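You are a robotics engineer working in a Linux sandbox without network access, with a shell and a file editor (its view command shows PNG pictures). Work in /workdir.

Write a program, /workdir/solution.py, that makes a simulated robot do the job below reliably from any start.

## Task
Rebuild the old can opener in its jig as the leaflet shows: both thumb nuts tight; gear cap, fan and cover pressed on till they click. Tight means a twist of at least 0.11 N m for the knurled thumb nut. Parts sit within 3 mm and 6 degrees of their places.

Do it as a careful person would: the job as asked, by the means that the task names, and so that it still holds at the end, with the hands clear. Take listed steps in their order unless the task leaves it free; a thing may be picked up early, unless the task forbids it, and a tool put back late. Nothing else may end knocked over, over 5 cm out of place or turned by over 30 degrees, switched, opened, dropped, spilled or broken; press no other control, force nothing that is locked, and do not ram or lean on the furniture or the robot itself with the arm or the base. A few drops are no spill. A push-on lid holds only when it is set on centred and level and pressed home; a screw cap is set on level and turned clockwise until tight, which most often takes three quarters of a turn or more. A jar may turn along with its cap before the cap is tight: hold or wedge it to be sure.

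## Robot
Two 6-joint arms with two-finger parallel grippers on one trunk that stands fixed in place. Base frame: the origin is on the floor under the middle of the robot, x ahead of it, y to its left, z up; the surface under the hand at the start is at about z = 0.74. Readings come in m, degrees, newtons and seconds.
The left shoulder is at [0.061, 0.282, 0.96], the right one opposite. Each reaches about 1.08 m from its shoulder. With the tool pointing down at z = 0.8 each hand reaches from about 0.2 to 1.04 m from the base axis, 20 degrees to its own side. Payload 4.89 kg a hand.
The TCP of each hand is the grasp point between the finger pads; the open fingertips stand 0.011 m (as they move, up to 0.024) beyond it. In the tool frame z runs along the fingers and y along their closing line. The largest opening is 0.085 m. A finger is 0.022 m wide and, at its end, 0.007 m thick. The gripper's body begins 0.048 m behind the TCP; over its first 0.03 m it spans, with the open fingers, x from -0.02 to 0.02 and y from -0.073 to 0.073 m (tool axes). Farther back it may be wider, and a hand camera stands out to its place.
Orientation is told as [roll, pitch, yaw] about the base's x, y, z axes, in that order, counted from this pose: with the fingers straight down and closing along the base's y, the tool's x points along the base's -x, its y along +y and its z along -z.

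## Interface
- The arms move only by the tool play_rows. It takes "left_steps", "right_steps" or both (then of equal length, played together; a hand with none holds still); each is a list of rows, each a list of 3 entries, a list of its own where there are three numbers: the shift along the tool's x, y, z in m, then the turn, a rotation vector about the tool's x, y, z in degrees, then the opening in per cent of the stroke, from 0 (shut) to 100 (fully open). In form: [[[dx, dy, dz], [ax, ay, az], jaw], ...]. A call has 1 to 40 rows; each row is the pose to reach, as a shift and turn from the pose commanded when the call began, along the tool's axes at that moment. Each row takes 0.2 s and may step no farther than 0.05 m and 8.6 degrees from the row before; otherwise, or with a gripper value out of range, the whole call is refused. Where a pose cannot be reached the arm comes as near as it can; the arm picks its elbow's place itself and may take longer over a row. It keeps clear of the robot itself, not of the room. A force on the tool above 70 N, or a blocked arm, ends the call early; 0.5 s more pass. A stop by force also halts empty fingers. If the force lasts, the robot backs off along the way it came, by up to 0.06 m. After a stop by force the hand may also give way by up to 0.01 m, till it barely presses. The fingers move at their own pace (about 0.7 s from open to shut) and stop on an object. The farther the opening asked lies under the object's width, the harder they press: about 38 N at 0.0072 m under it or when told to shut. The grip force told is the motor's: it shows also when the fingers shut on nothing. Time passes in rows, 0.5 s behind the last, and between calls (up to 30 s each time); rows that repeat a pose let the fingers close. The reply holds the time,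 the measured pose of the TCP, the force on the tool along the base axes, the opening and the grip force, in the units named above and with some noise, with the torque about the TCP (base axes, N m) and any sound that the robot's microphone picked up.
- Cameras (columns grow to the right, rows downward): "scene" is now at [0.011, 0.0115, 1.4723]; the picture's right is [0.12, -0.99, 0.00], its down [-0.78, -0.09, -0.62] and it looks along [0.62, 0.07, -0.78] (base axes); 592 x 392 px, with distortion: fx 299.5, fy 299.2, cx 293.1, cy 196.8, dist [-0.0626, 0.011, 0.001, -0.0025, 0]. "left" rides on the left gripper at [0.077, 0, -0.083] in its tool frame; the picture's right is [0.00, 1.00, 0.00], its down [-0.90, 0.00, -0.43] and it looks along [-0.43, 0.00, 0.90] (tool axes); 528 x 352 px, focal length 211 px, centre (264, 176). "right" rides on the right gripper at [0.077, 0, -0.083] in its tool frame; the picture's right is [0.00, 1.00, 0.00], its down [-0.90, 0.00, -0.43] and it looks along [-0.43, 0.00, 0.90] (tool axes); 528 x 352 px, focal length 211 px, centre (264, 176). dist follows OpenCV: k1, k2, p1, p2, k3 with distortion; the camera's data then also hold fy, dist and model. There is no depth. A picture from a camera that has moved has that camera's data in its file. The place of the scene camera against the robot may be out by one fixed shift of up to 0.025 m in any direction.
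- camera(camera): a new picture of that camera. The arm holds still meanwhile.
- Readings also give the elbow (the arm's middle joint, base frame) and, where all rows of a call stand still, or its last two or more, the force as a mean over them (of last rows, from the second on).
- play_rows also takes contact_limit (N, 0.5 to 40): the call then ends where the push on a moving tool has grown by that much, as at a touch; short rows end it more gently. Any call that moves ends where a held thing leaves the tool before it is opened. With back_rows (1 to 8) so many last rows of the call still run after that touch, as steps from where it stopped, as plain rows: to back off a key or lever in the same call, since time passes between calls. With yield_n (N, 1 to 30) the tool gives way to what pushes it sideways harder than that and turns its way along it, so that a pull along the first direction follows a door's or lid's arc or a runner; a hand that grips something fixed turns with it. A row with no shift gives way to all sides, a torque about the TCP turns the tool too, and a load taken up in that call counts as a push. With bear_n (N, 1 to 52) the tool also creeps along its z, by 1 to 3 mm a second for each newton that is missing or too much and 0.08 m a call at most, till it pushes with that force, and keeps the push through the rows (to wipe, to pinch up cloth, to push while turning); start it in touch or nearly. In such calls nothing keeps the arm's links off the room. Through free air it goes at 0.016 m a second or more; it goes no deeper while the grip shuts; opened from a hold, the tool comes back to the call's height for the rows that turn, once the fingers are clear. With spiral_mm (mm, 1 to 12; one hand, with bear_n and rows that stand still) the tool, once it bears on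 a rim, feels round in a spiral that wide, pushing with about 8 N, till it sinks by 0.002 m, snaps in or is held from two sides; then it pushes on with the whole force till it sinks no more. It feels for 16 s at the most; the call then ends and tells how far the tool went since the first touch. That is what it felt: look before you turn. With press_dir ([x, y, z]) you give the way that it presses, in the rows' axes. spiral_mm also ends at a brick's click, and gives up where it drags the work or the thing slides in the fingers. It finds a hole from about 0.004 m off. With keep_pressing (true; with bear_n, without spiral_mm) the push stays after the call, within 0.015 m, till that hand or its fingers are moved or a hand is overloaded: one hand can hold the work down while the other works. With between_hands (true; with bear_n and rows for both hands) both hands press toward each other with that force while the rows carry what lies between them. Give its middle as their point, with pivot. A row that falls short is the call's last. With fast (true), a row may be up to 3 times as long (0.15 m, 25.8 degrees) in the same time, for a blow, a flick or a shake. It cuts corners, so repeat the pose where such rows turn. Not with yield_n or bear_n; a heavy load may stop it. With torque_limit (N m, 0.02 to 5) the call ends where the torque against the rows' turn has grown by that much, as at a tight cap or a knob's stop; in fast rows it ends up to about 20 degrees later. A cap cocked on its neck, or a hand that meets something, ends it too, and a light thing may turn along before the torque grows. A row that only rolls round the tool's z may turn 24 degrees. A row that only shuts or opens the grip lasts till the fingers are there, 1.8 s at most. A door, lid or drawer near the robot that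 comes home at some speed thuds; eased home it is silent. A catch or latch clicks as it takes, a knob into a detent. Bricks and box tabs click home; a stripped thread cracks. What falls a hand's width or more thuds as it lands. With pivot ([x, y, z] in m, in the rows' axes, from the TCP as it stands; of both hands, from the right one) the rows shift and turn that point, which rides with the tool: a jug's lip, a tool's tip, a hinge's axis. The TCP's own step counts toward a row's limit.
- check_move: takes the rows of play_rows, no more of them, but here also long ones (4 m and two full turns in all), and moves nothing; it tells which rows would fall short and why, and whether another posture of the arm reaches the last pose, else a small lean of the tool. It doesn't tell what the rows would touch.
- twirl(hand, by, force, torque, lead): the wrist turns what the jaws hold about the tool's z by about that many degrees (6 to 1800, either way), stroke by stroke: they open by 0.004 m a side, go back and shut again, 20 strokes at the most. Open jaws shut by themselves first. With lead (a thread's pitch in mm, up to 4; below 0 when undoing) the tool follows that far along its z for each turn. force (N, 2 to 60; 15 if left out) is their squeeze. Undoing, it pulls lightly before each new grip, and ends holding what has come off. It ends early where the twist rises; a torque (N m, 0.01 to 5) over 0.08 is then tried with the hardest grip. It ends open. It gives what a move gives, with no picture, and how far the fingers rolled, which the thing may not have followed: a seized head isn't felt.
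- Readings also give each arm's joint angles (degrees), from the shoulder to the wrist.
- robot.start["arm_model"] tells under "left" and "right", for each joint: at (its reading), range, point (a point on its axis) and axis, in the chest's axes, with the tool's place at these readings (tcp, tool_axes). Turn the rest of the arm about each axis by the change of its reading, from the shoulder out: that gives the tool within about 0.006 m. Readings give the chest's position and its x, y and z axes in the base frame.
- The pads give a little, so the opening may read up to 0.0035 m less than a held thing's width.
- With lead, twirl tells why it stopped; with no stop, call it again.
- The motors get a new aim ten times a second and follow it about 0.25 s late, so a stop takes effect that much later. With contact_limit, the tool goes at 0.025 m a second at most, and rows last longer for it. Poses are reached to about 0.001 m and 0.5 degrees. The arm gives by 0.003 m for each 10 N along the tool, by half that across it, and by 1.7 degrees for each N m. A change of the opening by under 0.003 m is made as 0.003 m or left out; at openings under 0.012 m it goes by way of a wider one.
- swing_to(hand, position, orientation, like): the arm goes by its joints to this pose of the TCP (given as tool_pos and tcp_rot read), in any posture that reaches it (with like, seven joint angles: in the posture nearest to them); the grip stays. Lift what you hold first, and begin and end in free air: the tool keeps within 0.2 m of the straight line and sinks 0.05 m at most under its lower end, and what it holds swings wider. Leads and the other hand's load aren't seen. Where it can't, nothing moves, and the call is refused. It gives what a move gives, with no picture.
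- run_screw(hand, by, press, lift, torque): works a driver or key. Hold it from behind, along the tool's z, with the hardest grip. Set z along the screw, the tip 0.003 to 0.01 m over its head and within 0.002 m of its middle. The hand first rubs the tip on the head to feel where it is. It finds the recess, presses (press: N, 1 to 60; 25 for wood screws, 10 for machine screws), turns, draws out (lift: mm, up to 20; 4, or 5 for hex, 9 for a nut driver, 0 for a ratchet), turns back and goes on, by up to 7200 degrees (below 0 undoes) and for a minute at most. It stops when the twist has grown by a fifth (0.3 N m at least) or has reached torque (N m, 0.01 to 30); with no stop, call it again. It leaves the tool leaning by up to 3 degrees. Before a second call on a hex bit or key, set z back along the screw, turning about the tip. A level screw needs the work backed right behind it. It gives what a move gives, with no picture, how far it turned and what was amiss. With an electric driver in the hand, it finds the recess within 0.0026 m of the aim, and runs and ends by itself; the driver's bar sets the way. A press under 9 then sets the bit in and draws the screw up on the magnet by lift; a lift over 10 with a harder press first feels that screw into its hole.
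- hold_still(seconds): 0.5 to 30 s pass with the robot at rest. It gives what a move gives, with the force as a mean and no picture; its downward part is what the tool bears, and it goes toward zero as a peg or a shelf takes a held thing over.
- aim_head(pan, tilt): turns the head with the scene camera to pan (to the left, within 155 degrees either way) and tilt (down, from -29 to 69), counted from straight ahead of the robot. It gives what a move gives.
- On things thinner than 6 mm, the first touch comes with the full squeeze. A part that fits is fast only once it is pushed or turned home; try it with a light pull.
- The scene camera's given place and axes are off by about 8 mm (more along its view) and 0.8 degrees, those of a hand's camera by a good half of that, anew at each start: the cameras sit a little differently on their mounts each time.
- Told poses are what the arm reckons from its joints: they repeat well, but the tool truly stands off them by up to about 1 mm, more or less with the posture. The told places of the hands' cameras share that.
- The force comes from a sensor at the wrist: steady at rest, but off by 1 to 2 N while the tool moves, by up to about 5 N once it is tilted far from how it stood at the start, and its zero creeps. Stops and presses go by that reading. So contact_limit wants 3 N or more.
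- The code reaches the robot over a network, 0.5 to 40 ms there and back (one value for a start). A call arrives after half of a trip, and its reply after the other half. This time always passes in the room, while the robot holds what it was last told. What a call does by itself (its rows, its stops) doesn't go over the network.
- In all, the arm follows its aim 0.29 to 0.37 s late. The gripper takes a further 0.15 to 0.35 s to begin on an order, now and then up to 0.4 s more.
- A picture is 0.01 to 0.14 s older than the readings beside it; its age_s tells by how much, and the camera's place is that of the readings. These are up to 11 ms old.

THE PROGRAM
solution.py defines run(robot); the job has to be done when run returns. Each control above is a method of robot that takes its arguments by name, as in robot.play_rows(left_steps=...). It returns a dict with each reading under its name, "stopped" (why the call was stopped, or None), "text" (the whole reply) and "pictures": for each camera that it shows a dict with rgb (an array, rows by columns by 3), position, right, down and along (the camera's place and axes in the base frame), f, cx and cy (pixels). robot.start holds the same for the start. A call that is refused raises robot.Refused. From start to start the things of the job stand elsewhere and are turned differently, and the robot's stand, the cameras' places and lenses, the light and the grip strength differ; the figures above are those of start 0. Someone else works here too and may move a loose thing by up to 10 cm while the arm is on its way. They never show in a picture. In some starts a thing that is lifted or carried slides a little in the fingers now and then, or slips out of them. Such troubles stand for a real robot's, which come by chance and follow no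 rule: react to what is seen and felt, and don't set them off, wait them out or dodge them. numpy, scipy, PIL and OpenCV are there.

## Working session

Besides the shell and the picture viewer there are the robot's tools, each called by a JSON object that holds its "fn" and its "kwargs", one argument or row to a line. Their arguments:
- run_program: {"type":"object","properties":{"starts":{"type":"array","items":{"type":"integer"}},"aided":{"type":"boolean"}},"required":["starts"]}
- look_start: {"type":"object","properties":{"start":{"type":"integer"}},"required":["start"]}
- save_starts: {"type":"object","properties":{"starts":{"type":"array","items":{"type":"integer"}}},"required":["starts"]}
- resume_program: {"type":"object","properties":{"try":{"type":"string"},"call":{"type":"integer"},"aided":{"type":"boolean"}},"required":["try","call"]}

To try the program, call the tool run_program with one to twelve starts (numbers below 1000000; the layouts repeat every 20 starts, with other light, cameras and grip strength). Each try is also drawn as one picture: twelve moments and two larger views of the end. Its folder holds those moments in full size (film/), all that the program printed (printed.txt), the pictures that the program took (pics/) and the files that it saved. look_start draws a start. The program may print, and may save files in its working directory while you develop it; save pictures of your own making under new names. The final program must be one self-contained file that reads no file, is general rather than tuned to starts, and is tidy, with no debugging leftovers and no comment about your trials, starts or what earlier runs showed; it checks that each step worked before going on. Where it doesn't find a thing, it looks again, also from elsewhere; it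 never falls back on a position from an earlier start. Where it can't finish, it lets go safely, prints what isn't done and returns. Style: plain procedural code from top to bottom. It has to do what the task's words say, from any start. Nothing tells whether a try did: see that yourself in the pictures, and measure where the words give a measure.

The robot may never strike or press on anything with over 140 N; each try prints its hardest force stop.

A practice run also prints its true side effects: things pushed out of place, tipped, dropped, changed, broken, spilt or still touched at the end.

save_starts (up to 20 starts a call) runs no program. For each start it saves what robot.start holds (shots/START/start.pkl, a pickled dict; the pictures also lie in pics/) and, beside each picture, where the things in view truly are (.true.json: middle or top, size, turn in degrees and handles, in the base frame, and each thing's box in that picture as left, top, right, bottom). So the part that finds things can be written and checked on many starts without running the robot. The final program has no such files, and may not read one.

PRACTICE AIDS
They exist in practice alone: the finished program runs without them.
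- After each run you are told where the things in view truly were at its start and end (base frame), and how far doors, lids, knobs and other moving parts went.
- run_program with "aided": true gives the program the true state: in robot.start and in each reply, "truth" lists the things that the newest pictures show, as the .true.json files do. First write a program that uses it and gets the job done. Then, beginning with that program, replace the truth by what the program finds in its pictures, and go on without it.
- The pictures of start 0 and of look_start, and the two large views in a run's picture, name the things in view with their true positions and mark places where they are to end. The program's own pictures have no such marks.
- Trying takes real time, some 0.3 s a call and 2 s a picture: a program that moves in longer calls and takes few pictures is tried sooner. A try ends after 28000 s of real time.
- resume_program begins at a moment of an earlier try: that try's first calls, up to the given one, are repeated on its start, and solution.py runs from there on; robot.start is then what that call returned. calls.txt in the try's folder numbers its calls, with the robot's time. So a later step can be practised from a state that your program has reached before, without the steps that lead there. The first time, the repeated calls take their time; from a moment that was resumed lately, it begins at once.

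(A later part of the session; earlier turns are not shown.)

```bash
cd /workdir; cat src/35_room.py src/40_arm.py src/50_eye.py src/55_cal.py
```

```text
def gripper_points(width):
    """Points on the underside of the gripper and its camera, in the tool frame."""
    tip, inner = tip_depth(width), width / 2
    outline = [(inner, tip, 11), (inner + 7, tip, 11), (inner + 13.5, tip - 6, 11), (inner + 33, tip - 47, 14),
               (max(inner + 33, 68), -70, 14)]
    points = []
    for a, b in zip(outline, outline[1:]):
        for y, z, half in np.linspace(a, b, 5):
            points += [(x, side * y, z) for x in np.linspace(-half, half, 5) for side in (-1, 1)]
    points += [(x, side * (inner + y), tip - 44) for x in (-20, 20) for y in (0, 7, 14) for side in (-1, 1)]
    points += [(x, y, -48) for x in (-20, 0, 20) for y in range(-30, 31, 15)]
    points += [(x, y, -66) for x in range(-56, 105, 16) for y in range(-32, 33, 16)]
    points += [(x, y, -130) for x in (-60, 0, 60, 104) for y in (-60, 0, 60)]
    return np.array(points, float)


def gap(points, things):
    """For each row of points its least distance from the things, which are taken as solid down to the table."""
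    least = np.full(points.shape[:-1], 99.0)
    for thing in things:
        p = apply(inv(thing["T"]), points)
        for s in thing["model"]:
            x, y = abs(p[..., 0] - s["x"]), abs(p[..., 1] - s["y"])
            if s["round"]:
                aside = np.hypot(x, y) - s["a"]
            else:
                x, y = x - s["a"], y - s["b"]
                aside = np.hypot(np.maximum(x, 0), np.maximum(y, 0)) + np.minimum(np.maximum(x, y), 0)
            above = p[..., 2] - s["z1"]
            outside = np.hypot(np.maximum(aside, 0), np.maximum(above, 0))
            least = np.minimum(least, outside + np.minimum(np.maximum(aside, above), 0))
    return least.min(-1)


def seat_of(bench, task, height=None):
    """The pose of a step's part when it is home, or with its foot at another height."""
    return bench["housing"] @ pose(task["x"], task["y"], height or task["seat"], task["yaw"])


def built_shapes(bench):
    """The shapes of the parts that are in, in the housing's frame."""
    shapes = []
    for task in bench["done"]:
        for s in PARTS[task["kind"]]["model"]:
            x, y, z = apply(pose(task["x"], task["y"], task["seat"], task["yaw"]), [s["x"], s["y"], 0])
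            a, b = (s["b"], s["a"]) if task["yaw"] else (s["a"], s["b"])
            shapes.append(dict(s, x=x, y=y, a=a, b=b, z0=s["z0"] + z, z1=s["z1"] + z))
    return shapes


def loose_things(bench, but=None):
    return [thing for thing in bench["things"] if thing["sure"] and thing is not but]


def obstacles(bench, but=None):
    fixed = JIG + FITTINGS + built_shapes(bench) + LEAFLET + TAP_KIT + WALLS
    return [dict(T=bench["housing"], model=fixed)] + loose_things(bench, but)


def wrist_joints(hand, T):
    """Where the wrist's joints are with the tool at T, or None if that is beyond the arm's reach or roll."""
    centre = T[:3, 3] - 242 * T[:3, 2]
    dx, dy, _ = centre - hand["shoulder"]
    azimuth = math.atan2(dy, dx) + hand["side"] * math.asin(134 / max(134, math.hypot(dx, dy)))
    normal = np.array([-math.sin(azimuth), math.cos(azimuth), 0])
    forward = np.cross(T[:3, 2], normal)
    middle = centre - 100 * forward / np.linalg.norm(forward)
    first = middle + hand["side"] * 127 * normal
    roll = math.degrees(math.atan2(forward @ T[:3, 1], -forward @ T[:3, 0]))
    if 190 < np.linalg.norm(first - hand["shoulder"]) < 800 and first[0] > 170 and abs(roll) < 160:
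        return np.array([centre, middle, first])
    return None


def arm_fits(hand, poses, things):
    """For each pose of the tool, whether the arm reaches it and stays off the table and the things."""
    joints = [wrist_joints(hand, T) for T in poses]
    joints = np.array([np.zeros((3, 3)) if j is None else j for j in joints])
    return (joints[..., 2].min(1) > TABLE + 72) & (gap(joints, things) > 68)


# ---------------------------------------------------------------- moving

def note(hand, reply):
    """Keeps the readings of a reply."""
    name = hand["name"]
    T = np.eye(4)
    T[:3, :3] = Rotation.from_euler("xyz", reply[name + "_tcp_rot"], degrees=True).as_matrix()
    T[:3, 3] = np.array(reply[name + "_tool_pos"]) * 1000
    hand.update(pose=T @ DOWN, width=reply[name + "_width"] * 1000, twist=reply[name + "_moment"][2],
                stopped=reply["stopped"] or "", clicked=hand["clicked"] or "snap" in str(reply.get("heard")))


def new_hand(robot, name):
    start = robot.start
    shoulder = (np.array(start["chest position"]) + start["arm_model"][name]["point"][0]) * 1000
    hand = dict(robot=robot, name=name, side=1 if name == "left" else -1, shoulder=shoulder, jaw=STROKE, load=None,
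                clicked=False, mat=None, first_views=None)
    note(hand, start)
    hand["mount"] = inv(hand["pose"]) @ camera_pose(start["pictures"][name])
    return hand


def play(hand, rows, jaws=None, **options):
    """Plays poses that are given in the tool's present frame."""
    jaws = jaws or [hand["jaw"]] * len(rows)
    steps = [[(T[:3, 3] / 1000).tolist(), turn_of(T).tolist(), jaw / STROKE * 100] for T, jaw in zip(rows, jaws)]
    try:
        note(hand, hand["robot"].play_rows(**{hand["name"] + "_steps": steps}, **options))
    except hand["robot"].Refused as refusal:
        raise Trouble(f"a move was refused: {refusal}") from refusal
    hand["jaw"] = jaws[-1]
    load = hand["load"]
    if load and ("left the tool" in hand["stopped"] or hand["width"] < load["width"] - 5):
        raise Trouble(f"the {load['kind']} slipped out of the fingers")


def line(A, B, pace, turn_pace=8.0):
    """Even steps from pose A to pose B."""
    turn = turn_of(inv(A) @ B)
    n = max(1, math.ceil(np.linalg.norm(B[:3, 3] - A[:3, 3]) / pace), math.ceil(np.linalg.norm(turn) / turn_pace))
    rows = [A @ shifted([0, 0, 0], turn * k / n) for k in range(1, n + 1)]
    for k, T in enumerate(rows, 1):
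        T[:3, 3] += (B[:3, 3] - A[:3, 3]) * k / n
    return rows


def go(hand, *targets, pace=45.0, **options):
    """Goes straight through the target poses and rests at the last."""
    rows = [hand["pose"]]
    for target in targets:
        rows += line(rows[-1], target, pace)
    start, rows = rows[0], rows[1:] + rows[-1:] * 2
    for k in range(0, len(rows), 40):
        play(hand, [inv(start) @ T for T in rows[k:k + 40]], **options)
        if hand["stopped"] and "contact_limit" in options:
            return
        if hand["stopped"]:
            raise Trouble(f"the {hand['name']} arm was {hand['stopped']}")
        start = rows[min(k + 39, len(rows) - 1)]


def settle(hand, target):
    """Takes out what is left between the tool and the target; the arm only moves by whole millimetres."""
    for _ in range(3):
        miss = target[:3, 3] - hand["pose"][:3, 3]
        if abs(miss[:2]).max() < 0.55 and abs(turn_of(inv(hand["pose"]) @ target)).max() < 0.35:
            return
        go(hand, shifted(np.round(miss) - miss) @ target)


def sink(hand, depth):
    """Lowers the tool by up to depth, slowly at both ends, till it touches something."""
    depths = [0.0]
    while depths[-1] < depth and len(depths) < 40:
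        depths.append(min(depth, depths[-1] + (4.0 if 7 < depths[-1] < depth - 11 else 1.2)))
    play(hand, [shifted(-hand["pose"][2, :3] * d) for d in depths[1:] + depths[-1:]], contact_limit=4)


def set_jaw(hand, width):
    hand["jaw"] = float(np.clip(width, 0, STROKE))
    play(hand, [np.eye(4)] * 2)


def hand_points(hand):
    """Points on the gripper and on what it holds, in the tool frame."""
    points, load = gripper_points(min(hand["jaw"], hand["width"])), hand["load"]
    return np.vstack([points, apply(load["held"], hull(load["model"]))]) if load else points


def aloft(bench, hand, T):
    """The pose over T at which the hand passes above all things, drawn toward the jig as far as the arm needs."""
    T = raised(T, max(0.0, TABLE + CLEARANCE - apply(T, hand_points(hand))[:, 2].min()))
    inward = np.append(bench["housing"][:2, 3] - T[:2, 3], 0)
    poses = [shifted(inward * k) @ T for k in np.linspace(0, 1, 50)]
    return poses[np.argmax(arm_fits(hand, poses, [dict(T=bench["housing"], model=WALLS)]))]


def rise(bench, hand):
    """The way straight up from where the hand is, slow at first."""
    top = aloft(bench, hand, hand["pose"])
    return [raised(hand["pose"], by) for by in (3, 8, 15, 25, 40) if hand["pose"][2, 3] + by < top[2, 3]] + [top, top]


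def travel(bench, hand, target):
    """Goes up, across and down to the target. It turns on the way across, away from the leaflet."""
    way, top = rise(bench, hand), aloft(bench, hand, target)
    A, B = (shifted([min(0.0, bench["housing"][0, 3] + 130 - T[0, 3]), 0, 0]) @ T for T in (way[-1], top))
    middle = tool(*(A[:3, 3] + B[:3, 3]) / 2, (yaw_of(A) + yaw_of(B)) / 2, (lean_of(A) + lean_of(B)) / 2)
    go(hand, *way, A, aloft(bench, hand, middle), B, top, *[target] * int(target[2, 3] < top[2, 3]))


def park(bench, hand):
    target = tool(480, bench["housing"][1, 3] + 330 * hand["side"], TABLE + 280)
    if np.linalg.norm(hand["pose"][:3, 3] - target[:3, 3]) > 20:
        travel(bench, hand, target)


def take_turn(bench, hand):
    """Gets the other hand out of the way."""
    for other in bench["hands"]:
        if other is not hand:
            park(bench, other)


# ---------------------------------------------------------------- pictures

def camera_pose(picture):
    T = np.eye(4)
    T[:3, :3] = Rotation.from_matrix(np.stack([picture[k] for k in ("right", "down", "along")], 1)).as_matrix()
    T[:3, 3] = np.array(picture["position"]) * 1000
    return T


def make_view(picture, T, tool_pose=None, width=STROKE):
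    """A picture with its camera's pose T, and for each pixel the way and the sharpness of the edge through it."""
    image = cv2.GaussianBlur(picture["rgb"].astype(np.float32), (0, 0), 0.6)
    soft = cv2.GaussianBlur(np.sqrt(image), (0, 0), 0.8)
    gx, gy = (cv2.Sobel(soft, cv2.CV_32F, k, 1 - k, scale=0.125) for k in (1, 0))
    edges = np.stack([(gx * gx).sum(2), 2 * (gx * gy).sum(2), (gy * gy).sum(2)], -1)
    return dict(T=T, tool=tool_pose, width=width, image=image, edges=edges / (edges[..., :1] + edges[..., 2:] + 0.04),
                f=np.array([picture["f"], picture.get("fy", picture["f"])]), dist=picture.get("dist"),
                centre=np.array([picture["cx"], picture["cy"]]) - 0.5, screens=[])


def look(hand):
    picture = hand["robot"].camera(camera=hand["name"])["pictures"][hand["name"]]
    return dict(make_view(picture, hand["pose"] @ hand["mount"], hand["pose"], hand["width"]), mat=hand["mat"])


def pixels(view, points):
    """Where points of the base frame lie in a picture."""
    p = apply(inv(view["T"]), points)
    q = p[..., :2] / np.maximum(p[..., 2:], 1.0)
    if view["dist"] is not None:
        k1, k2, p1, p2, _ = view["dist"]
        r2 = (q ** 2).sum(-1, keepdims=True)
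        q = q * (1 + k1 * r2 + k2 * r2 ** 2 + 2 * (q @ [p2, p1])[..., None]) + r2 * [p2, p1]
    return q * view["f"] + view["centre"]


def in_sight(view, points, margin=1.0):
    """Which points lie inside the picture and are not behind the gripper or one of the view's screens."""
    uv = pixels(view, points)
    seen = (uv > 2).all(1) & (uv < np.array(view["image"].shape[1::-1]) - 3).all(1)
    tip, inner = tip_depth(view["width"]), view["width"] / 2
    gripper = [box(20, 120, -130, -45)] + [s for side in (-1, 1) for s in (
        box(11, 7, -30, tip, y=side * (inner + 7)), box(20, 30, -50, tip - 38, y=side * (inner + 28)),
        box(12, 10, -50, tip - 22, y=side * (inner + 12)))]
    for thing in [dict(T=view["tool"], model=gripper)] + view["screens"]:
        back = inv(thing["T"])
        seen[seen] = ~hidden(thing["model"], apply(back, points[seen]), apply(back, view["T"][:3, 3]), -margin)
    return seen


def sample(image, uv):
    flat = uv.reshape(-1, 2).astype(np.float32)
    grid = np.resize(flat, (len(flat) // 1000 + 1, 1000, 2)) if len(flat) else np.zeros((1, 1000, 2), np.float32)
    out = cv2.remap(image, grid[..., 0], grid[..., 1], cv2.INTER_CUBIC, borderMode=cv2.BORDER_REPLICATE)
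    return out.reshape(-1, *image.shape[2:])[:len(flat)].reshape(*uv.shape[:-1], *image.shape[2:])


def visible_edges(view, model, T, step=2.0):
    """The model's edge points in sight, with their pixels and the edges' normals in the picture."""
    eye = apply(inv(T), view["T"][:3, 3])
    points, ways = edge_points(model, eye, step)
    world = apply(T, points)
    uv = pixels(view, world)
    along = pixels(view, apply(T, points + 0.1 * ways)) - uv
    length = np.linalg.norm(along, axis=1)
    keep = in_sight(view, world) & ~hidden(model, points, eye)
    keep &= length * np.linalg.norm(eye - points, axis=1) > 0.02 * view["f"][0]
    return points[keep], uv[keep], along[keep, ::-1] * [-1, 1] / length[keep, None]


def match_edges(view, model, T, reach):
    """For each edge point, the picture's edge within reach pixels across it, and a weight for its contrast."""
    points, uv, normal = visible_edges(view, model, T)
    s = np.arange(-reach - 1, reach + 1.01, 0.25)
    across = uv[:, None] + normal[:, None] * s[:, None]
    profile = sum(sample(view["image"], across + k * normal[:, None, ::-1] * [1, -1]) for k in (-1, 0, 1)) / 3
    slope, s = np.linalg.norm(profile[:, 4:] - profile[:, :-4], axis=2), s[3:-3]
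    left, middle, right = slope[:, :-2], slope[:, 1:-1], slope[:, 2:]
    merit = np.sqrt(middle) * (middle >= left) * (middle > right) * np.exp(-0.5 * (s / (0.6 * reach)) ** 2)
    best = np.arange(len(uv)), merit.argmax(1)
    a, b, c = left[best], middle[best], right[best]
    offset = s[best[1]] + 0.25 * np.clip((a - c) / (2 * (a - 2 * b + c) - 1e-9), -0.5, 0.5)
    return points, uv + normal * offset[:, None], normal, np.clip((b - 5) / 25, 0, 1) * (merit[best] > 0)


def misfit(view, T, matches):
    points, found, normal, _ = matches
    return ((pixels(view, apply(T, points)) - found) * normal).sum(1)


def fit(views, model, T, free, reaches=(3, 2, 1.5, 1.2), frame=None):
    """Moves pose T till the model's edges lie on those of the pictures.

    free tells by how much each of the three shifts and turns may be off, where 0 holds it fixed. They are taken along
    the base's axes through T's origin, or in the given frame.
    """
    frame = shifted(T[:3, 3]) if frame is None else frame
    free, local = np.array(free, float), inv(frame) @ T
    axes = np.diag(free)[free > 0]
    x = np.zeros(len(axes))

    def at(x):
        return frame @ shifted(*np.split(x @ axes, 2)) @ local

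    for reach in reaches:
        matches = [match_edges(view, model, at(x), reach) for view in views]
        contrast = np.concatenate([m[3] for m in matches])

        def errors(x):
            return np.concatenate([misfit(view, at(x), m) for view, m in zip(views, matches)])

        for _ in range(3):
            r = errors(x)
            J = np.stack([errors(x + 1e-3 * e) - r for e in np.eye(len(x))], 1) * 1e3
            w = contrast / (1 + (r / (0.35 * reach)) ** 2)
            x = x - np.linalg.solve(J.T @ (J * w[:, None]) + np.eye(len(x)), J.T @ (w * r) + x)
    return at(x)


def lattice(span, pitch, rises=(0.0,)):
    """Level shifts of up to span, on one or more heights."""
    steps = np.arange(-span, span + 0.01, pitch)
    return np.stack(np.meshgrid(steps, steps, rises), -1).reshape(-1, 3)


def seek(views, model, poses, shifts=np.zeros((1, 3)), step=3.0):
    """Of the poses and their shifts, the one at which the model's edges best meet the pictures', and its score."""
    best, best_score = poses[0], 0.0
    for T in poses:
        scores, count = np.zeros(len(shifts)), 0
        for view in views:
            points, _, n = visible_edges(view, model, T, step)
            uv = np.rint(pixels(view, apply(T, points) + shifts[:, None])).astype(int)
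            u, v = np.moveaxis(np.clip(uv, 0, np.array(view["image"].shape[1::-1]) - 1), -1, 0)
            wanted = np.c_[n[:, 0] ** 2 - 0.3, n.prod(1), n[:, 1] ** 2 - 0.3] / 0.7
            scores += np.einsum("spk,pk->s", view["edges"][v, u], wanted)
            count += len(points)
        scores /= count + 5
        if scores.max() > best_score:
            best, best_score = shifted(shifts[scores.argmax()]) @ T, scores.max()
    return best, best_score


def calibrate(hand, views, housing):
    """Finds how the hand's camera truly sits, and the housing's pose, from several pictures of the housing."""
    scale = np.array([4, 4, 4, 0.5, 0.5, 0.5, 10, 10, 3.0])
    x = np.zeros(9)

    def at(x):
        v = x * scale
        for view in views:
            view["T"] = view["tool"] @ hand["mount"] @ shifted(v[:3], v[3:6])
        return housing @ pose(v[6], v[7], 0, v[8])

    def errors(x):
        T = at(x)
        return np.concatenate([misfit(view, T, m) for view, m in zip(views, matches)])

    for span, reach in ((12, 1.5), (3, 1.5), (0, 1.5), (0, 1.2)):
        T = at(x)
        matches = []
        for view in views:
            own = T
            if span:
                ray = (view["T"][:3, 3] - T[:3, 3]) / (view["T"][2, 3] - T[2, 3])
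                poses = [shifted(ray * dz) @ T for dz in np.linspace(-1.25, 1.25, 11) * span]
                own = seek([view], HOUSING, poses, lattice(span, span / 8), 5)[0]
                own = fit([view], HOUSING, own, (2, 2, 2, 1, 1, 1), (2.5, 2, 1.5))
            matches.append(match_edges(view, HOUSING, own, reach))
        contrast = np.concatenate([m[3] for m in matches])
        for k in range(4):
            r = errors(x)
            J = np.stack([errors(x + 1e-3 * e) - r for e in np.eye(9)], 1) * 1e3
            w = contrast / (1 + (r / (0.35 * reach + span / (k + 1) ** 2)) ** 2)
            x = x - np.linalg.solve(J.T @ (J * w[:, None]) + np.eye(9), J.T @ (w * r) + x)
    found, residual = at(x), float(np.median(abs(errors(x)[contrast > 0.3])))
    hand["mount"] = inv(views[0]["tool"]) @ views[0]["T"]
    return found, residual
```

```bash
cd /workdir; cat src/60_find.py
```

```text
# ---------------------------------------------------------------- finding the parts

def mat_colour(views, housing):
    points = apply(housing, [(x, side * y, 0) for x in range(-90, 200, 10) for y in range(160, 350, 10)
                             for side in (-1, 1)])
    return np.median(np.vstack([sample(v["image"], pixels(v, points[in_sight(v, points)])) for v in views]), 0)


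def likeness(view, colour):
    """How well each pixel matches a colour."""
    red, green, blue = np.moveaxis(np.log((view["image"] + 8) / (view["mat"] + 8)), -1, 0)
    tint = np.stack([red - green, blue - green, (red + green + blue) / 3], -1)
    off = (tint - COLOURS[colour][:3]) / COLOURS[colour][3:]
    return np.exp(-0.5 * (off ** 2).sum(-1)).astype(np.float32)


def change(view, earlier):
    """How much each pixel differs from an earlier picture that was taken from the same place."""
    now, then = np.log(view["image"] + 12), np.log(earlier["image"] + 12)
    now -= np.median((now - then).reshape(-1, 3), 0)
    near = np.ones((3, 3), np.uint8)
    beyond = np.maximum(now - cv2.dilate(then, near), cv2.erode(then, near) - now).max(2)
    return np.clip(beyond / 0.12 - 0.2, 0, 1)


def spots(bench, views, hints, size, heights, count):
    """The places where the hints of several pictures agree best on a patch of that size, at one of the heights."""
    x, y = np.meshgrid(np.arange(-330, 420, 3.0), np.arange(-540, 570, 3.0))
    taken = [dict(T=bench["housing"], model=built_shapes(bench) + LEAFLET + TAP_KIT)] + loose_things(bench)
    found = []
    for height in heights:
        grid = apply(bench["housing"], np.stack([x, y, np.full(x.shape, height)], -1))
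        votes, weights = np.zeros(x.shape), np.full(x.shape, 0.2)
        for view, hint in zip(views, hints):
            distance = np.linalg.norm(grid - view["T"][:3, 3], axis=2)
            seen = distance < 520
            seen[seen] = in_sight(view, grid[seen], 3.0)
            weight = (300 / distance[seen]) ** 2
            votes[seen] += weight * sample(hint, pixels(view, grid[seen]))
            weights[seen] += weight
        votes = (votes / weights) ** 2
        patch = gaussian_filter(votes, 0.18 * size) - gaussian_filter(votes, 0.36 * size)
        peaks = (patch == maximum_filter(patch, 5)) & (patch > 0.0005)
        peaks[peaks] = gap(grid[peaks][:, None], taken) > 1.0
        found += zip(patch[peaks], grid[peaks])
    best = []
    for _, spot in sorted(found, key=lambda f: -f[0]):
        if len(best) < count and all(np.linalg.norm((spot - other)[:2]) > 15 for other in best):
            best.append(spot)
    return best


def colour_share(views, kind, T):
    """How much of the part's outline in the pictures is filled with its colour."""
    shares = []
    for view in views:
        uv = visible_edges(view, PARTS[kind]["model"], T)[1]
        inside = np.zeros(view["image"].shape[:2], np.uint8)
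        if len(uv) > 2:
            cv2.fillConvexPoly(inside, cv2.convexHull(np.rint(uv).astype(np.int32)), 1)
        shares.append(cv2.mean(likeness(view, PARTS[kind]["colour"]), inside)[0])
    return float(np.mean(shares))


def new_thing(kind, T, sure=True):
    return dict(kind=kind, model=PARTS[kind]["model"], T=T, sure=sure)


def core_points(kind, T):
    """Points well inside a part, to tell whether it would run into another."""
    points = hull(PARTS[kind]["model"][:1])
    return apply(T, points.mean(0) + np.vstack([0.6 * (points - points.mean(0)), np.zeros(3)]))


def standing(views, kind, spot):
    """A part that stands on the table with its mark near the spot, and how well it fits the pictures; or None."""
    spec = PARTS[kind]
    size, model = spec["size"], spec["model"]
    views = [v for v in views if in_sight(v, spot[None], 4.0)[0]]
    views = sorted(views, key=lambda v: np.linalg.norm(v["T"][:3, 3] - spot))[:4]
    if len(views) < (2 if size < 60 else 1):
        return None
    yaws = [0] if spec["round"] else np.arange(0, 360 if kind in ("stator", "holder") else 180, min(9, 300 / size))
    poses = [pose(*spot[:2], TABLE, yaw) @ pose(-spec["mark"][0]) for yaw in yaws]
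    T = seek(views[:3], model, poses, lattice(3 + 0.6 * size, 1 + size / 40), 2 + size / 10)[0]
    T = seek(views, model, turned(T, [0] if spec["round"] else (-2, 0, 2)), lattice(2 + size / 10, 1.0))[0]
    T = fit(views, model, T, (3, 3, 0, 0, 0, 0 if spec["round"] else 3), (2.5, 1.5))
    score = seek(views, model, [T], step=2.0)[1]
    return dict(new_thing(kind, T), merit=score + 0.5 * colour_share(views, kind, T)) if score > 0.55 else None


def take_stock(bench, views):
    """Finds the parts on the table, the large ones first. Those that are not seen are noted as unsure."""
    wanted = [task["kind"] for task in STEPS] + ["holder"]
    fixed = dict(T=bench["housing"], model=[box(66, 133, 0, 100)] + LEAFLET + TAP_KIT)
    screens = [dict(T=bench["housing"], model=[box(56, 134, 0, 36)] + LEAFLET + TAP_KIT)]
    views = [dict(view, screens=screens) for view in views]
    for group in (["cover"], ["holder"], ["stator"], ["gear"], ["idler"], ["weight"], ["bridge"], ["fan"], ["rotor"],
                  ["switch", "cap"], ["bush", "nut", "spacer"]):
        guesses = []
        for kind in group:
            spec = PARTS[kind]
            hints = [likeness(view, spec["colour"]) for view in views]
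            count = 16 if spec["round"] else 8 if spec["size"] < 60 else 2
            guesses += [standing(views, kind, spot)
                        for spot in spots(bench, views, hints, spec["size"], spec["mark"][2:], count)]
        for thing in sorted(filter(None, guesses), key=lambda t: -t["merit"]):
            kind = thing["kind"]
            if kind in wanted and gap(core_points(kind, thing["T"]), [fixed] + bench["things"]) > 0:
                wanted.remove(kind)
                bench["things"].append(thing)
                screens += [thing] * (PARTS[kind]["size"] > 20)
    for holder in [thing for thing in bench["things"] if thing["kind"] == "holder"]:
        holder["model"], (shaft, pin) = holder["model"][:1], holder["model"][2:]
        for kind, shape in (("shaft", shaft), ("pin", pin)):
            wanted.remove(kind)
            bench["things"].append(new_thing(kind, holder["T"] @ pose(shape["x"], 0, 4)))
    bench["things"] += [new_thing(kind, bench["housing"] @ pose(-150), False) for kind in wanted if kind != "holder"]


def resting(bench, views, kind, spot):
    """A part that rests near the spot in any way, on the table or on other things; or None."""
    spec = PARTS[kind]
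    model, points = spec["model"], hull(spec["model"])
    tilts = {"cover": [0], "stator": [0], "gear": [0, 160, 180], "fan": [0, 180], "idler": [0, 30, 150],
             "bush": [0, 66, 90, 180], "rotor": [0, 80, 90, 100]}.get(kind, [0, 90] + [180] * (not spec["two_ended"]))
    length = np.ptp(points, axis=0).max()
    around = spot + lattice(12, 4)
    floor = np.arange(0, 100, 3.0)
    things = obstacles(bench)
    rises = [h for h in floor if h == 0 or gap(np.c_[around[:, :2], np.full(len(around), TABLE + h - 4)], things) < 0]
    shifts = lattice(min(8 + length / 3, 60), max(1.5, length / 60), rises)
    guesses = []
    for tilt in tilts:
        T = shifted([0, 0, 0], [0, tilt, 0]) @ shifted(-spec["mark"])
        T = pose(*spot[:2], TABLE - apply(T, points)[:, 2].min()) @ T
        whole = 180 if spec["two_ended"] or kind in ("cover", "switch") and tilt != 90 else 360
        yaws = [0] if spec["round"] and tilt % 180 == 0 else np.arange(0, whole, np.clip(330 / length, 3, 15))
        poses = [pose(*spot[:2], 0, yaw) @ pose(*-spot[:2]) @ T for yaw in yaws]
        T = seek(views, model, poses, shifts, 2 + length / 20)[0]
        T = fit(views, model, T, (2, 2, 2, 3, 3, 3), frame=shifted(apply(T, spec["mark"])))
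        guesses.append((seek(views, model, [T], step=2.0)[1] + 0.02 * (tilt == 0), levelled(kind, T)))
    score, T = max(guesses, key=lambda g: g[0])
    taken = [dict(T=bench["housing"], model=built_shapes(bench) + LEAFLET + TAP_KIT)] + loose_things(bench)
    alone = gap(apply(T, spec["mark"])[None], taken) > 0
    return new_thing(kind, T) if alone and score > 0.55 and colour_share(views, kind, T) > 0.04 else None


def levelled(kind, T):
    """A measured pose with its y axis level, and squarely on the table where it is nearly so."""
    spec = PARTS[kind]
    axis, mark = T[:3, 2], apply(T, spec["mark"])
    tilt = math.degrees(math.acos(np.clip(axis[2], -1, 1)))
    if abs(wrap(tilt, 90)) < (3 if kind == "rotor" and tilt > 45 else 8):
        tilt -= wrap(tilt, 90)
    yaw = math.degrees(math.atan2(axis[1], axis[0])) if spec["round"] or 45 < tilt < 135 else yaw_of(T)
    T = pose(*mark, yaw) @ shifted([0, 0, 0], [0, tilt, 0]) @ shifted(-spec["mark"])
    above = apply(T, hull(spec["model"]))[:, 2].min() - TABLE
    return raised(T, -above) if above < 2.5 else T


# ---------------------------------------------------------------- looking about

def guess_housing(view):
    """Where the scene camera sees something of the housing's colour and size in front of the robot."""
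    x, y = np.meshgrid(np.arange(450, 900, 4.0), np.arange(-300, 400, 4.0), indexing="ij")
    top = sample(view["image"], pixels(view, np.stack([x, y, np.full(x.shape, TABLE + 30)], -1)))
    inner = np.zeros((35, 67), np.float32)
    inner[4:-4, 5:-5] = 1
    match = cv2.filter2D(top @ np.float32([1, 1, -1.3]), -1, inner / inner.sum() - (1 - inner) / (1 - inner).sum())
    best = np.argmax(match * (x < 800) * (y < 250))
    return pose(x.flat[best], y.flat[best], TABLE)


def survey(bench, hand, aside=0.0):
    """Pictures of the hand's half of the bench."""
    take_turn(bench, hand)
    hand["jaw"] = STROKE
    views = []
    for x, y, lean in ((120, 100, 0), (120, 100, -20), (120, 280, -20), (120, 300, 0), (-40, 300, 0), (-40, 100, 0),
                       (-200, 100, 0), (-200, 300, 0)):
        T = pose(*bench["origin"]) @ tool(x + aside, (y + aside) * hand["side"], TABLE + 200, 0, lean)
        if views:
            go(hand, aloft(bench, hand, T))
        else:
            travel(bench, hand, T)
        views.append(look(hand))
    return views


def get_bearings(bench, hand):
    """Finds the housing with the hand's camera, calibrates that camera on it and surveys the hand's half."""
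    take_turn(bench, hand)
    for x, y in ((0, 0), (-60, 0), (0, 90), (0, -90)):
        guess = bench["housing"] @ pose(x, y)
        travel(bench, hand, guess @ tool(20, 0, 170))
        views = [look(hand)]
        T, score = seek(views, HOUSING, turned(guess, (-4, -2, 0, 2, 4)), lattice(64, 2), 6)
        if score > 0.4:
            break
    else:
        raise Trouble("the housing is not to be seen")
    bench["housing"] = fit(views, HOUSING, T, (9, 9, 0, 0, 0, 3))
    bench["origin"] = bench["housing"][:2, 3]
    for x, y, z, yaw in ((35, 0, 125, 0), (25, 35, 135, 60), (25, -35, 135, -60)):
        go(hand, pose(*bench["origin"]) @ tool(x, y, TABLE + z, yaw))
        views.append(look(hand))
    wide = survey(bench, hand)
    bench["housing"], residual = calibrate(hand, views + [wide[k] for k in (0, 5, 6)], bench["housing"])
    if residual > 0.8:
        raise Trouble(f"the {hand['name']} camera cannot be calibrated")
    for view in wide:
        view["T"] = view["tool"] @ hand["mount"]
    hand["mat"] = mat_colour(views + wide, bench["housing"])
    hand["first_views"] = [dict(view, mat=hand["mat"]) for view in wide]


def measure_housing(bench, view):
    """Follows the housing, which has some play in its jig."""
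    model = HOUSING + built_shapes(bench)
    T, score = seek([view], model, turned(bench["housing"], (-1, 0, 1)), lattice(4, 0.5), 4)
    if score > 0.3:
        bench["housing"] = fit([view], model, T, (1, 1, 0, 0, 0, 1), (2, 1.5, 1.2))


def hands_by_side(bench, point):
    return sorted(bench["hands"], key=lambda hand: -hand["side"] * (point[1] - bench["housing"][1, 3]))


def inspect(bench, kind, spot):
    """Looks at a spot from three sides; the part of that kind that rests there, or None."""
    hand = hands_by_side(bench, spot)[0]
    take_turn(bench, hand)
    hand["jaw"] = STROKE
    screens = [dict(T=bench["housing"], model=JIG + FITTINGS + built_shapes(bench))] + loose_things(bench)
    views = []
    for yaw in (-65, 0, 65):
        over = pose(min(spot[0], bench["housing"][0, 3] + 180), spot[1], spot[2], yaw) @ tool(10, 0, 70)
        travel(bench, hand, aloft(bench, hand, over))
        views.append(dict(look(hand), screens=screens))
    return resting(bench, views, kind, spot)


def search(bench, lost):
    """Finds a part again: where it was last, then wherever the bench has changed, then from other viewpoints."""
    kind = lost["kind"]
    spec, last = PARTS[kind], apply(lost["T"], PARTS[kind]["mark"])
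    thing = inspect(bench, kind, last)
    for aside, hand in [(aside, hand) for aside in (0.0, -45.0) for hand in hands_by_side(bench, last)]:
        if thing:
            break
        views = survey(bench, hand, aside)
        hints = [likeness(view, spec["colour"]) for view in views]
        if not aside:
            hints = [(0.3 + 0.7 * hint) * change(view, first)
                     for hint, view, first in zip(hints, views, hand["first_views"])]
        screens = [dict(T=bench["housing"], model=LEAFLET + TAP_KIT)]
        views = [dict(view, screens=screens) for view in views]
        for spot in spots(bench, views, hints, spec["size"], (5, 13, 22, 32, 44, 58, 78), 4):
            thing = thing or inspect(bench, kind, spot)
    if thing:
        lost.update(thing)
    return bool(thing)
```

```bash
cd /workdir; cat src/70_hold.py src/80_fit.py src/90_run.py; cat dev/util.py dl.py mk.py show.sh
```

```text
# ---------------------------------------------------------------- picking up and putting down

def slant_of(held):
    """The lean of the tool at which the part in its fingers would stand upright."""
    return math.degrees(math.atan2(held[0, 2], -held[2, 2]))


def resting_lean(held):
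    """The lean for putting a held part down: upright if the gripper allows, else on its side, else on its head."""
    slant = slant_of(held)
    leans = [slant - math.copysign(turn, slant) for turn in (0, 90, 180)]
    return next((lean for lean in leans if -36 < lean < 56), 0.0)


def grasps(thing):
    """The ways to take a part, each as the tool's pose, the part's pose in the tool's frame and the width gripped."""
    spec, T = PARTS[thing["kind"]], thing["T"]
    upright, free = T[2, 2] > 0.99, spec["round"] and abs(T[2, 2]) > 0.99
    poses = turned(T, range(0, 360, 10) if free else (0, 180) if upright and thing["kind"] != "stator" else (0,))
    height, width = (spec["low"], spec["width"]) if upright else spec["belly"]
    floor = apply(T, hull(spec["model"]))[:, 2].min()
    ways = []
    for P in poses:
        for yaw in wrap(yaw_of(P) + np.array([0] if free else [0, 180])):
            for lean in (0, -12, 12, -24, 24) if upright else (-35, -20, 0, 20, 40, 55):
                if upright:
                    tips = apply(P, [spec["aside"], 0, height + 11 * abs(math.sin(math.radians(lean)))])
                    G = tool(*tips, yaw, lean) @ shifted([0, 0, -tip_depth(width)])
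                else:
                    shift = [6 * free * np.sign(lean), 0, 4 - tip_depth(width)]
                    G = tool(*apply(P, [0, 0, height]), yaw, lean) @ shifted(shift)
                    corners = apply(G, [(x, 0, tip_depth(width)) for x in (-11, 11)])
                    G = raised(G, max(0.0, floor - 0.5 - corners[:, 2].min()))
                if abs(yaw) < 170:
                    ways.append((G, inv(G) @ P, width))
    return ways


def choose_grasp(bench, thing):
    """The hand, the opening and the grasp that have most room and bring the part upright soonest."""
    ways, others = grasps(thing), obstacles(bench, thing)
    poses, width = [G for G, _, _ in ways], ways[0][2]
    cost = np.array([abs(yaw_of(G)) / 40 + 20 * (abs(lean_of(G)) > 1) + abs(lean_of(G)) / 6
                     + abs(wrap(slant_of(held) - resting_lean(held))) / 2 for G, held, _ in ways])
    fits = [arm_fits(hand, poses, others) & arm_fits(hand, [raised(G, 40) for G in poses], others)
            for hand in bench["hands"]]
    best = (-np.inf,)
    for opening, penalty in ((min(STROKE, width + 11), 0), (width + 5, 4)):
        points = gripper_points(opening)
        room = gap(np.array([apply(raised(G, 2.5), points) for G in poses]), others)
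        for hand, fitting in zip(bench["hands"], fits):
            across = -hand["side"] * (thing["T"][1, 3] - bench["housing"][1, 3])
            merit = np.minimum(room, 12) - 10 * np.maximum(3 - room, 0) - cost - penalty - across / 60
            merit[~fitting | (room < 0.5)] = -np.inf
            if merit.max() > best[0]:
                best = (merit.max(), hand, opening, ways[merit.argmax()])
    if len(best) == 1:
        thing["sure"] = False
        raise Trouble(f"there is no room to take the {thing['kind']}")
    return best[1:]


def pick(bench, thing):
    """Takes hold of a part once two looks agree on where it is; the hand that holds it."""
    hand, opening, (G, held, width) = choose_grasp(bench, thing)
    kind, model = thing["kind"], thing["model"]
    take_turn(bench, hand)
    if kind == "cover":
        hand["jaw"] = STROKE
        travel(bench, hand, bench["housing"] @ tool(30, 0, 150))
        measure_housing(bench, look(hand))
    hand["jaw"] = opening
    T, screens = G @ held, [dict(T=bench["housing"], model=JIG)] + loose_things(bench, thing)
    spins = not (PARTS[kind]["round"] and abs(T[2, 2]) > 0.99)
    hover = apply(T, hull(model))[:, 2].max() + 18 - apply(G, gripper_points(opening))[:, 2].min()
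    thing["sure"] = False
    travel(bench, hand, aloft(bench, hand, G))
    views = []
    for _ in range(5):
        views.append(dict(look(hand), screens=screens))
        seen, score = seek(views[-1:], model, turned(T, (-3, 0, 3) if spins else (0,)), lattice(6, 0.75))
        if score < 0.42:
            raise Trouble(f"the {kind} is not where it was")
        seen = fit(views[-1:], model, seen, (2, 2, 0, 0, 0, 2 * spins))
        if len(views) > 1 and np.linalg.norm((seen - T)[:2, 3]) < 2.0:
            break
        T = seen
        go(hand, raised(T @ inv(held), hover))
    else:
        raise Trouble(f"the {kind} does not lie still")
    T = fit(views[-2:], model, seen, (2, 2, 0.7, 0, 0, 2 * spins))
    T[2, 3] = seen[2, 3]
    thing["T"], G = T, T @ inv(held)
    go(hand, raised(G, hover - 10), G, pace=4, contact_limit=5)
    if hand["pose"][2, 3] > G[2, 3] + 2.5:
        go(hand, G, pace=1.5, contact_limit=5)
    if hand["pose"][2, 3] > G[2, 3] + 2.5:
        raise Trouble(f"the fingers met something beside the {kind}")
    set_jaw(hand, width - 10)
    if abs(hand["width"] - width) > 3.5:
        set_jaw(hand, opening)
        raise Trouble(f"the fingers missed the {kind}")
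    held[[0, 2], 3] = (inv(hand["pose"]) @ T)[[0, 2], 3]
    hand["load"] = dict(kind=kind, model=model, held=held, width=width, opening=opening)
    bench["things"] = [other for other in bench["things"] if other is not thing]
    return hand


def check_hold(hand, view):
    """Measures the part in the fingers; True if it has slid there."""
    load, frame = hand["load"], view["tool"]
    model, held, square = load["model"], load["held"], not PARTS[load["kind"]]["round"]
    steady = fit([view], model, frame @ held, (0.7, square, 0, 0, 0, square), frame=frame)
    pads = shifted([0, 0, tip_depth(load["width"]) - 5])
    poses = [frame @ pads @ shifted([0, 0, 0], [0, turn, 0]) @ inv(pads) @ held for turn in range(-21, 22, 3)]
    shifts = np.array([(x, 0, z) for x in np.arange(-8, 8.1, 0.5) for z in range(-2, 13, 2)]) @ frame[:3, :3].T
    slid = fit([view], model, seek([view], model, poses, shifts)[0], (1, 0, 2, 0, 2, 0), (2, 1.2), frame @ pads)
    gain = seek([view], model, [slid], step=2.0)[1] - seek([view], model, [steady], step=2.0)[1]
    if gain > 0.2:
        load["held"] = inv(frame) @ slid
    elif square:
        load["held"] = inv(frame) @ steady
    else:
        held[0, 3] = (held[0, 3] + (inv(frame) @ steady)[0, 3]) / 2
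    return gain > 0.2


def let_go(hand, opening):
    hand["load"] = None
    set_jaw(hand, opening)


def put_down(bench, hand):
    """Sets the held part on a free piece of the table, as nearly upright as the gripper allows."""
    load, others = hand["load"], obstacles(bench)
    points, lean = hand_points(hand), resting_lean(load["held"])
    poses, merit = [], []
    for yaw in range(-135, 136, 45):
        T = tool(0, 0, 0, yaw, lean)
        T = raised(T, -apply(T, points)[:, 2].min())
        for x in range(-240, 161, 40):
            for y in range(0, 361, 40):
                poses.append(bench["housing"] @ pose(x, y * hand["side"]) @ T)
                merit.append(-abs(yaw) / 20 - math.hypot(x + 160, y - 200) / 15 + 8 * (T @ load["held"])[0, 2])
    fitting = arm_fits(hand, poses, others) & arm_fits(hand, [raised(T, 125) for T in poses], others)
    around = gap(np.array([apply(T @ load["held"], hull(load["model"])) for T in poses]), others)
    room = gap(np.array([apply(T, points[::2]) for T in poses]), others)
    merit = np.where(fitting & (room > 10), merit + np.minimum(around, 70) + np.minimum(room, 25), -np.inf)
    if not np.isfinite(merit.max()):
        raise Trouble(f"there is no room to put the {load['kind']} down")
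    T = poses[merit.argmax()]
    travel(bench, hand, raised(T, 14))
    settle(hand, raised(T, 14))
    for _ in range(2):
        if hand["pose"][2, 3] > T[2, 3] + 1.5:
            sink(hand, hand["pose"][2, 3] - T[2, 3] + 4)
    bench["things"].append(new_thing(load["kind"], hand["pose"] @ load["held"], False))
    let_go(hand, load["width"] + 4)
    set_jaw(hand, load["width"] + 12)


def free_hands(bench):
    """Puts down what a hand still holds, or notes that it has lost it, and lifts both hands clear."""
    for hand in bench["hands"]:
        load = hand["load"]
        if load and ("left the tool" in hand["stopped"] or hand["width"] < load["width"] - 5):
            below = pose(*hand["pose"][:2, 3], TABLE)
            bench["things"].append(new_thing(load["kind"], below, False))
            hand["load"] = None
        if hand["load"]:
            put_down(bench, hand)
        if apply(hand["pose"], hand_points(hand))[:, 2].min() < TABLE + CLEARANCE - 10:
            go(hand, *rise(bench, hand))


# ---------------------------------------------------------------- fitting the parts

def insert(bench, hand, task):
    """Lowers the held part onto or into its place, till it is felt to rest there."""
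    load = hand["load"]

    def over(height):
        return seat_of(bench, task, height) @ inv(load["held"])

    def above_rest():
        return (hand["pose"] @ load["held"])[2, 3] - TABLE - task["rest"]

    slack = min(4.0, (task["entry"] - task["rest"]) / 3)
    hover = task["entry"] + (85 if task["kind"] == "cover" else 25)
    travel(bench, hand, over(hover))
    for _ in range(3):
        view = look(hand)
        if check_hold(hand, view) and (task["kind"] not in SLENDER or abs(slant_of(load["held"])) > 15):
            raise Trouble(f"the {task['kind']} slid in the fingers")
        if task["kind"] != "cover":
            measure_housing(bench, dict(view, screens=[dict(T=view["tool"] @ load["held"], model=load["model"])]))
        go(hand, over(hover), over(task["entry"] + 3), pace=10)
        settle(hand, over(task["entry"] + 3))
        hand["clicked"] = False
        for push in range(4):
            if push == 2:
                play(hand, [np.eye(4)] * 3, bear_n=8, spiral_mm=3)
            if above_rest() > slack or push < 2:
                sink(hand, above_rest() + 3)
            if above_rest() < slack:
                return
        go(hand, raised(hand["pose"], hover - task["rest"] - above_rest()), pace=5)
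    raise Trouble(f"the {task['kind']} does not go in")


def press(hand, task):
    """Pushes the held part straight down, harder and harder, till it clicks."""
    start = hand["pose"][:3, 3]
    for force in (10, 16, 23, 31, 40, 50):
        if hand["clicked"]:
            break
        drift = np.append((hand["pose"][:3, 3] - start)[:2], 0)
        play(hand, [shifted(-drift @ hand["pose"][:3, :3])] * 6, bear_n=force)
    if not hand["clicked"]:
        raise Trouble(f"the {task['kind']} does not click")


def screw(bench, hand, task):
    """Runs a nut down in short strokes that stay clear of the rotor's shaft and tightens it; True once it is tight."""
    def roll(start, end):
        count = max(1, math.ceil(abs(end - start) / 23))
        return [shifted([0, 0, 0], [0, 0, start + (end - start) * min(k, count) / count]) for k in range(1, count + 2)]

    def regrip(jaw, then=0.0):
        back = yaw_of(inv(bench["housing"]) @ hand["pose"]) - 55
        rows = [np.eye(4)] + roll(0, back)
        onward = rows[-1:] + roll(back, back + then)
        play(hand, rows + onward, [23.0] * len(rows) + [jaw] * len(onward))

    let_go(hand, 23)
    go(hand, raised(hand["pose"], 14), pace=7)
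    measure_housing(bench, look(hand))
    grip = seat_of(bench, task, task["rest"]) @ tool(0, 0, tip_depth(20))
    go(hand, raised(grip, 10), grip, pace=5)
    settle(hand, grip)
    idle = hand["twist"]
    for _ in range(36):
        regrip(13.5, 110)
        if hand["twist"] - idle < 0.045 and not hand["stopped"]:
            continue
        regrip(0.0)
        zero, twists = hand["twist"], [0.0]
        while max(twists) < 0.165 and len(twists) < 16 and (len(twists) < 5 or max(twists) > 0.04):
            play(hand, roll(0, 6))
            twists.append(hand["twist"] - zero)
        if sorted(twists)[-2] > 0.13 or max(twists) >= 0.165:
            set_jaw(hand, 23)
            return True
    set_jaw(hand, 23)
    return False


def is_home(bench, hand, task):
    """Lifts the hand away and looks whether the part sits in its place."""
    go(hand, *rise(bench, hand))
    hand["jaw"] = STROKE
    seat = seat_of(bench, task)
    go(hand, aloft(bench, hand, tool(*seat[:2, 3], seat[2, 3] + 110, yaw_of(hand["pose"])) @ shifted([-20, 0, 0])))
    view = look(hand)
    if task["kind"] != "cover":
        measure_housing(dict(bench, done=bench["done"] + [task]), view)
    view["screens"] = [dict(T=bench["housing"], model=JIG + FITTINGS + built_shapes(bench))]
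    return seek([view], PARTS[task["kind"]]["model"], [seat_of(bench, task)], lattice(3, 0.5), 2.0)[1] > 0.4


def stands_home(bench, thing, task):
    """Whether a part that was looked for has turned up in its own place."""
    off = inv(seat_of(bench, task)) @ thing["T"]
    square = PARTS[task["kind"]]["round"] or abs(wrap(yaw_of(off), 360 if task["kind"] == "stator" else 180)) < 4
    return square and off[2, 2] > 0.99 and np.linalg.norm(off[:3, 3]) < 3


def do_step(bench, task):
    """Brings one part home and checks it, starting over from wherever the part is if something goes wrong."""
    finished = not task["finish"]
    for _ in range(10):
        try:
            free_hands(bench)
            thing = min((t for t in bench["things"] if t["kind"] == task["kind"]), key=lambda t: t["sure"])
            if not thing["sure"] and not search(bench, thing):
                print(f"The {task['kind']} is not to be found.")
                return False
            if finished and stands_home(bench, thing, task):
                bench["things"] = [other for other in bench["things"] if other is not thing]
                return True
            finished = not task["finish"]
            hand = pick(bench, thing)
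            if thing["T"][2, 2] < 0.99 or abs(slant_of(hand["load"]["held"])) > 1:
                continue
            insert(bench, hand, task)
            if task["finish"] == "screw" and not screw(bench, hand, task):
                print("The nut does not get tight.")
                return False
            if task["finish"] == "press":
                press(hand, task)
            finished = True
            if hand["load"]:
                let_go(hand, hand["load"]["width"] + 4)
            bench["things"].append(new_thing(task["kind"], seat_of(bench, task), False))
            if is_home(bench, hand, task):
                bench["things"].pop()
                return True
        except Trouble as trouble:
            print(f"Starting over, as {trouble}.")
    return False


# ---------------------------------------------------------------- the job

def run(robot):
    scene = robot.start["pictures"]["scene"]
    bench = dict(hands=[new_hand(robot, "right"), new_hand(robot, "left")], things=[], done=[],
                 housing=guess_housing(make_view(scene, camera_pose(scene))))
    try:
        for hand in bench["hands"]:
            get_bearings(bench, hand)
        take_stock(bench, [view for hand in bench["hands"] for view in hand["first_views"]])
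        for task in STEPS:
            if not do_step(bench, task):
                break
            bench["done"].append(task)
    except Trouble as trouble:
        print(f"Stopping, as {trouble}.")
    for _ in range(3):
        try:
            free_hands(bench)
            for hand in bench["hands"]:
                park(bench, hand)
            break
        except Trouble as trouble:
            print(f"While clearing the hands, {trouble}.")
    left = [task["kind"] for task in STEPS[len(bench["done"]):]]
    print("Not done: " + ", ".join(left) + "." if left else "The can opener is rebuilt.")
import pickle, os
np.set_printoptions(precision=2,suppress=True,linewidth=160)
LOG=[]; TAG=['']; TRUTH={}
def spy(robot):
    for k in ('left','right'): robot.start['pictures'].setdefault(k,dict(right=[1,0,0],down=[0,1,0],along=[0,0,1],position=[0,0,0]))
    class P:
        start=robot.start; Refused=robot.Refused; n=0; last=robot.start
        def __getattr__(s,k):
            f=getattr(robot,k)
            def g(**kw):
                r=f(**kw); s.n+=1
                if k not in('camera','check_move'): s.last=r
                if r.get('truth'): TRUTH['last']=r['truth']
                return r
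            return g
    return P()
_look=look
def look(hand):
    v=_look(hand); LOG.append(dict({k:x for k,x in v.items() if k!='image'},tag=TAG[0],hand=hand['name'],n=hand['robot'].n,truth=TRUTH.pop('last',None))); return v
def dump(): pickle.dump(LOG,open('log.pkl','wb'))
import builtins
OUT=open('out.txt','w')
def print(*a): builtins.print(*a,file=OUT,flush=True)
def say(hand,txt,H=np.eye(4)):
    r=hand['robot'].last; extra={k:v for k,v in r.items() if k not in ('pictures','truth','text','stopped','clock','stops so far') and not k.startswith(('left','right','chest','head'))}
    print(f"#{hand['robot'].n} {txt} p",apply(inv(H),hand['pose'][:3,3]),'F',hand['force'],'w %.1f g %.0f'%(hand['width'],hand['squeeze']),hand['stopped'] or '',extra or '')
import os
os.environ['OMP_NUM_THREADS']='1';os.environ['OPENBLAS_NUM_THREADS']='1'
from core import *
import pickle,glob,json,re,sys,time
np.set_printoptions(precision=2,suppress=True,linewidth=160)
def log(s): return pickle.load(open(glob.glob(f'runs/00[78]_start{s}/log.pkl')[0],'rb'))
def grid(ims,n,fn):
    ims=list(ims)
    while len(ims)%n: ims.append(ims[0]*0)
    cv2.imwrite(fn,np.vstack([np.hstack(ims[i:i+n]) for i in range(0,len(ims),n)])[:,:,::-1])
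def overlay(v,items,k=4,box=None,step=2.0,centre=None):
    im=cv2.resize(v['rgb'],None,fx=k,fy=k,interpolation=cv2.INTER_CUBIC); U=[np.zeros((0,2))]
    for model,T in items:
        uv=visible_edges(v,model,T,step)[1]; U.append(uv)
        for a in uv: cv2.circle(im,tuple(((a+.5)*k*16-8).astype(int)),16,(255,0,255),-1,cv2.LINE_AA,4)
    uv=np.vstack(U)
    if box is not None:
        c=(uv.min(0)+uv.max(0))/2*k if len(uv) else np.zeros(2)
        if centre is not None: c=pixels(v,centre)*k
        im=cv2.getRectSubPix(im,box,tuple(map(float,c)))
    return np.ascontiguousarray(im[::-1,::-1])
M0=np.eye(4); M0[:3,:3]=Rotation.from_matrix(np.array([[0,1,0],[-.9,0,-.43],[-.43,0,.9]]).T).as_matrix(); M0[:3,3]=[77,0,-83]
def cals(): return pickle.load(open('cals_tool.pkl','rb'))
def views(s,C=None):
    C=C or cals(); out=[]
    for e in log(s):
        v=make_view(e['pic'],e['tool']@M0@C[s][e['hand']][0],e['tool'],e['width']); v.update(hand=e['hand'],tag=e['tag'],truth=e['truth'],rgb=e['pic']['rgb']); out.append(v)
    return out
def crop(v,P,half,size=300):
    u,w=pixels(v,np.array(P,float)); d=apply(inv(v['T']),P)[2]; half=half*v['f'][0]/d; k=size/(2*half)
    return cv2.warpAffine(v['rgb'],np.array([[-1/k,0,u+half],[0,-1/k,w+half]]),(size,size),flags=cv2.INTER_CUBIC|cv2.WARP_INVERSE_MAP)
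def rlog(d):
    L=pickle.load(open(f'runs/{d}/log.pkl','rb'))
    return [{**v,**{k:x for k,x in make_view(dict(rgb=v['rgb'],f=1,cx=0,cy=0),v['T']).items() if k in('image','edges','screens')}} for v in L]
import glob,sys
src=''.join(open(f).read() for f in sorted(glob.glob('src/*.py')))
open('core.py','w').write(src)
open('solution.py','w').write(src.rstrip('\n')+'\n'+''.join('\n\n'+open(f).read() for f in sys.argv[1:]))
sed 's/the force on the tool changed by as much as was asked; the commanded pose now lies on the row.s line, as far along as the tool got/TOUCH/g; s/; the commanded pose is now the measured one//; s/array//g' runs/$1/out.txt | cut -c1-${2:-260}
```

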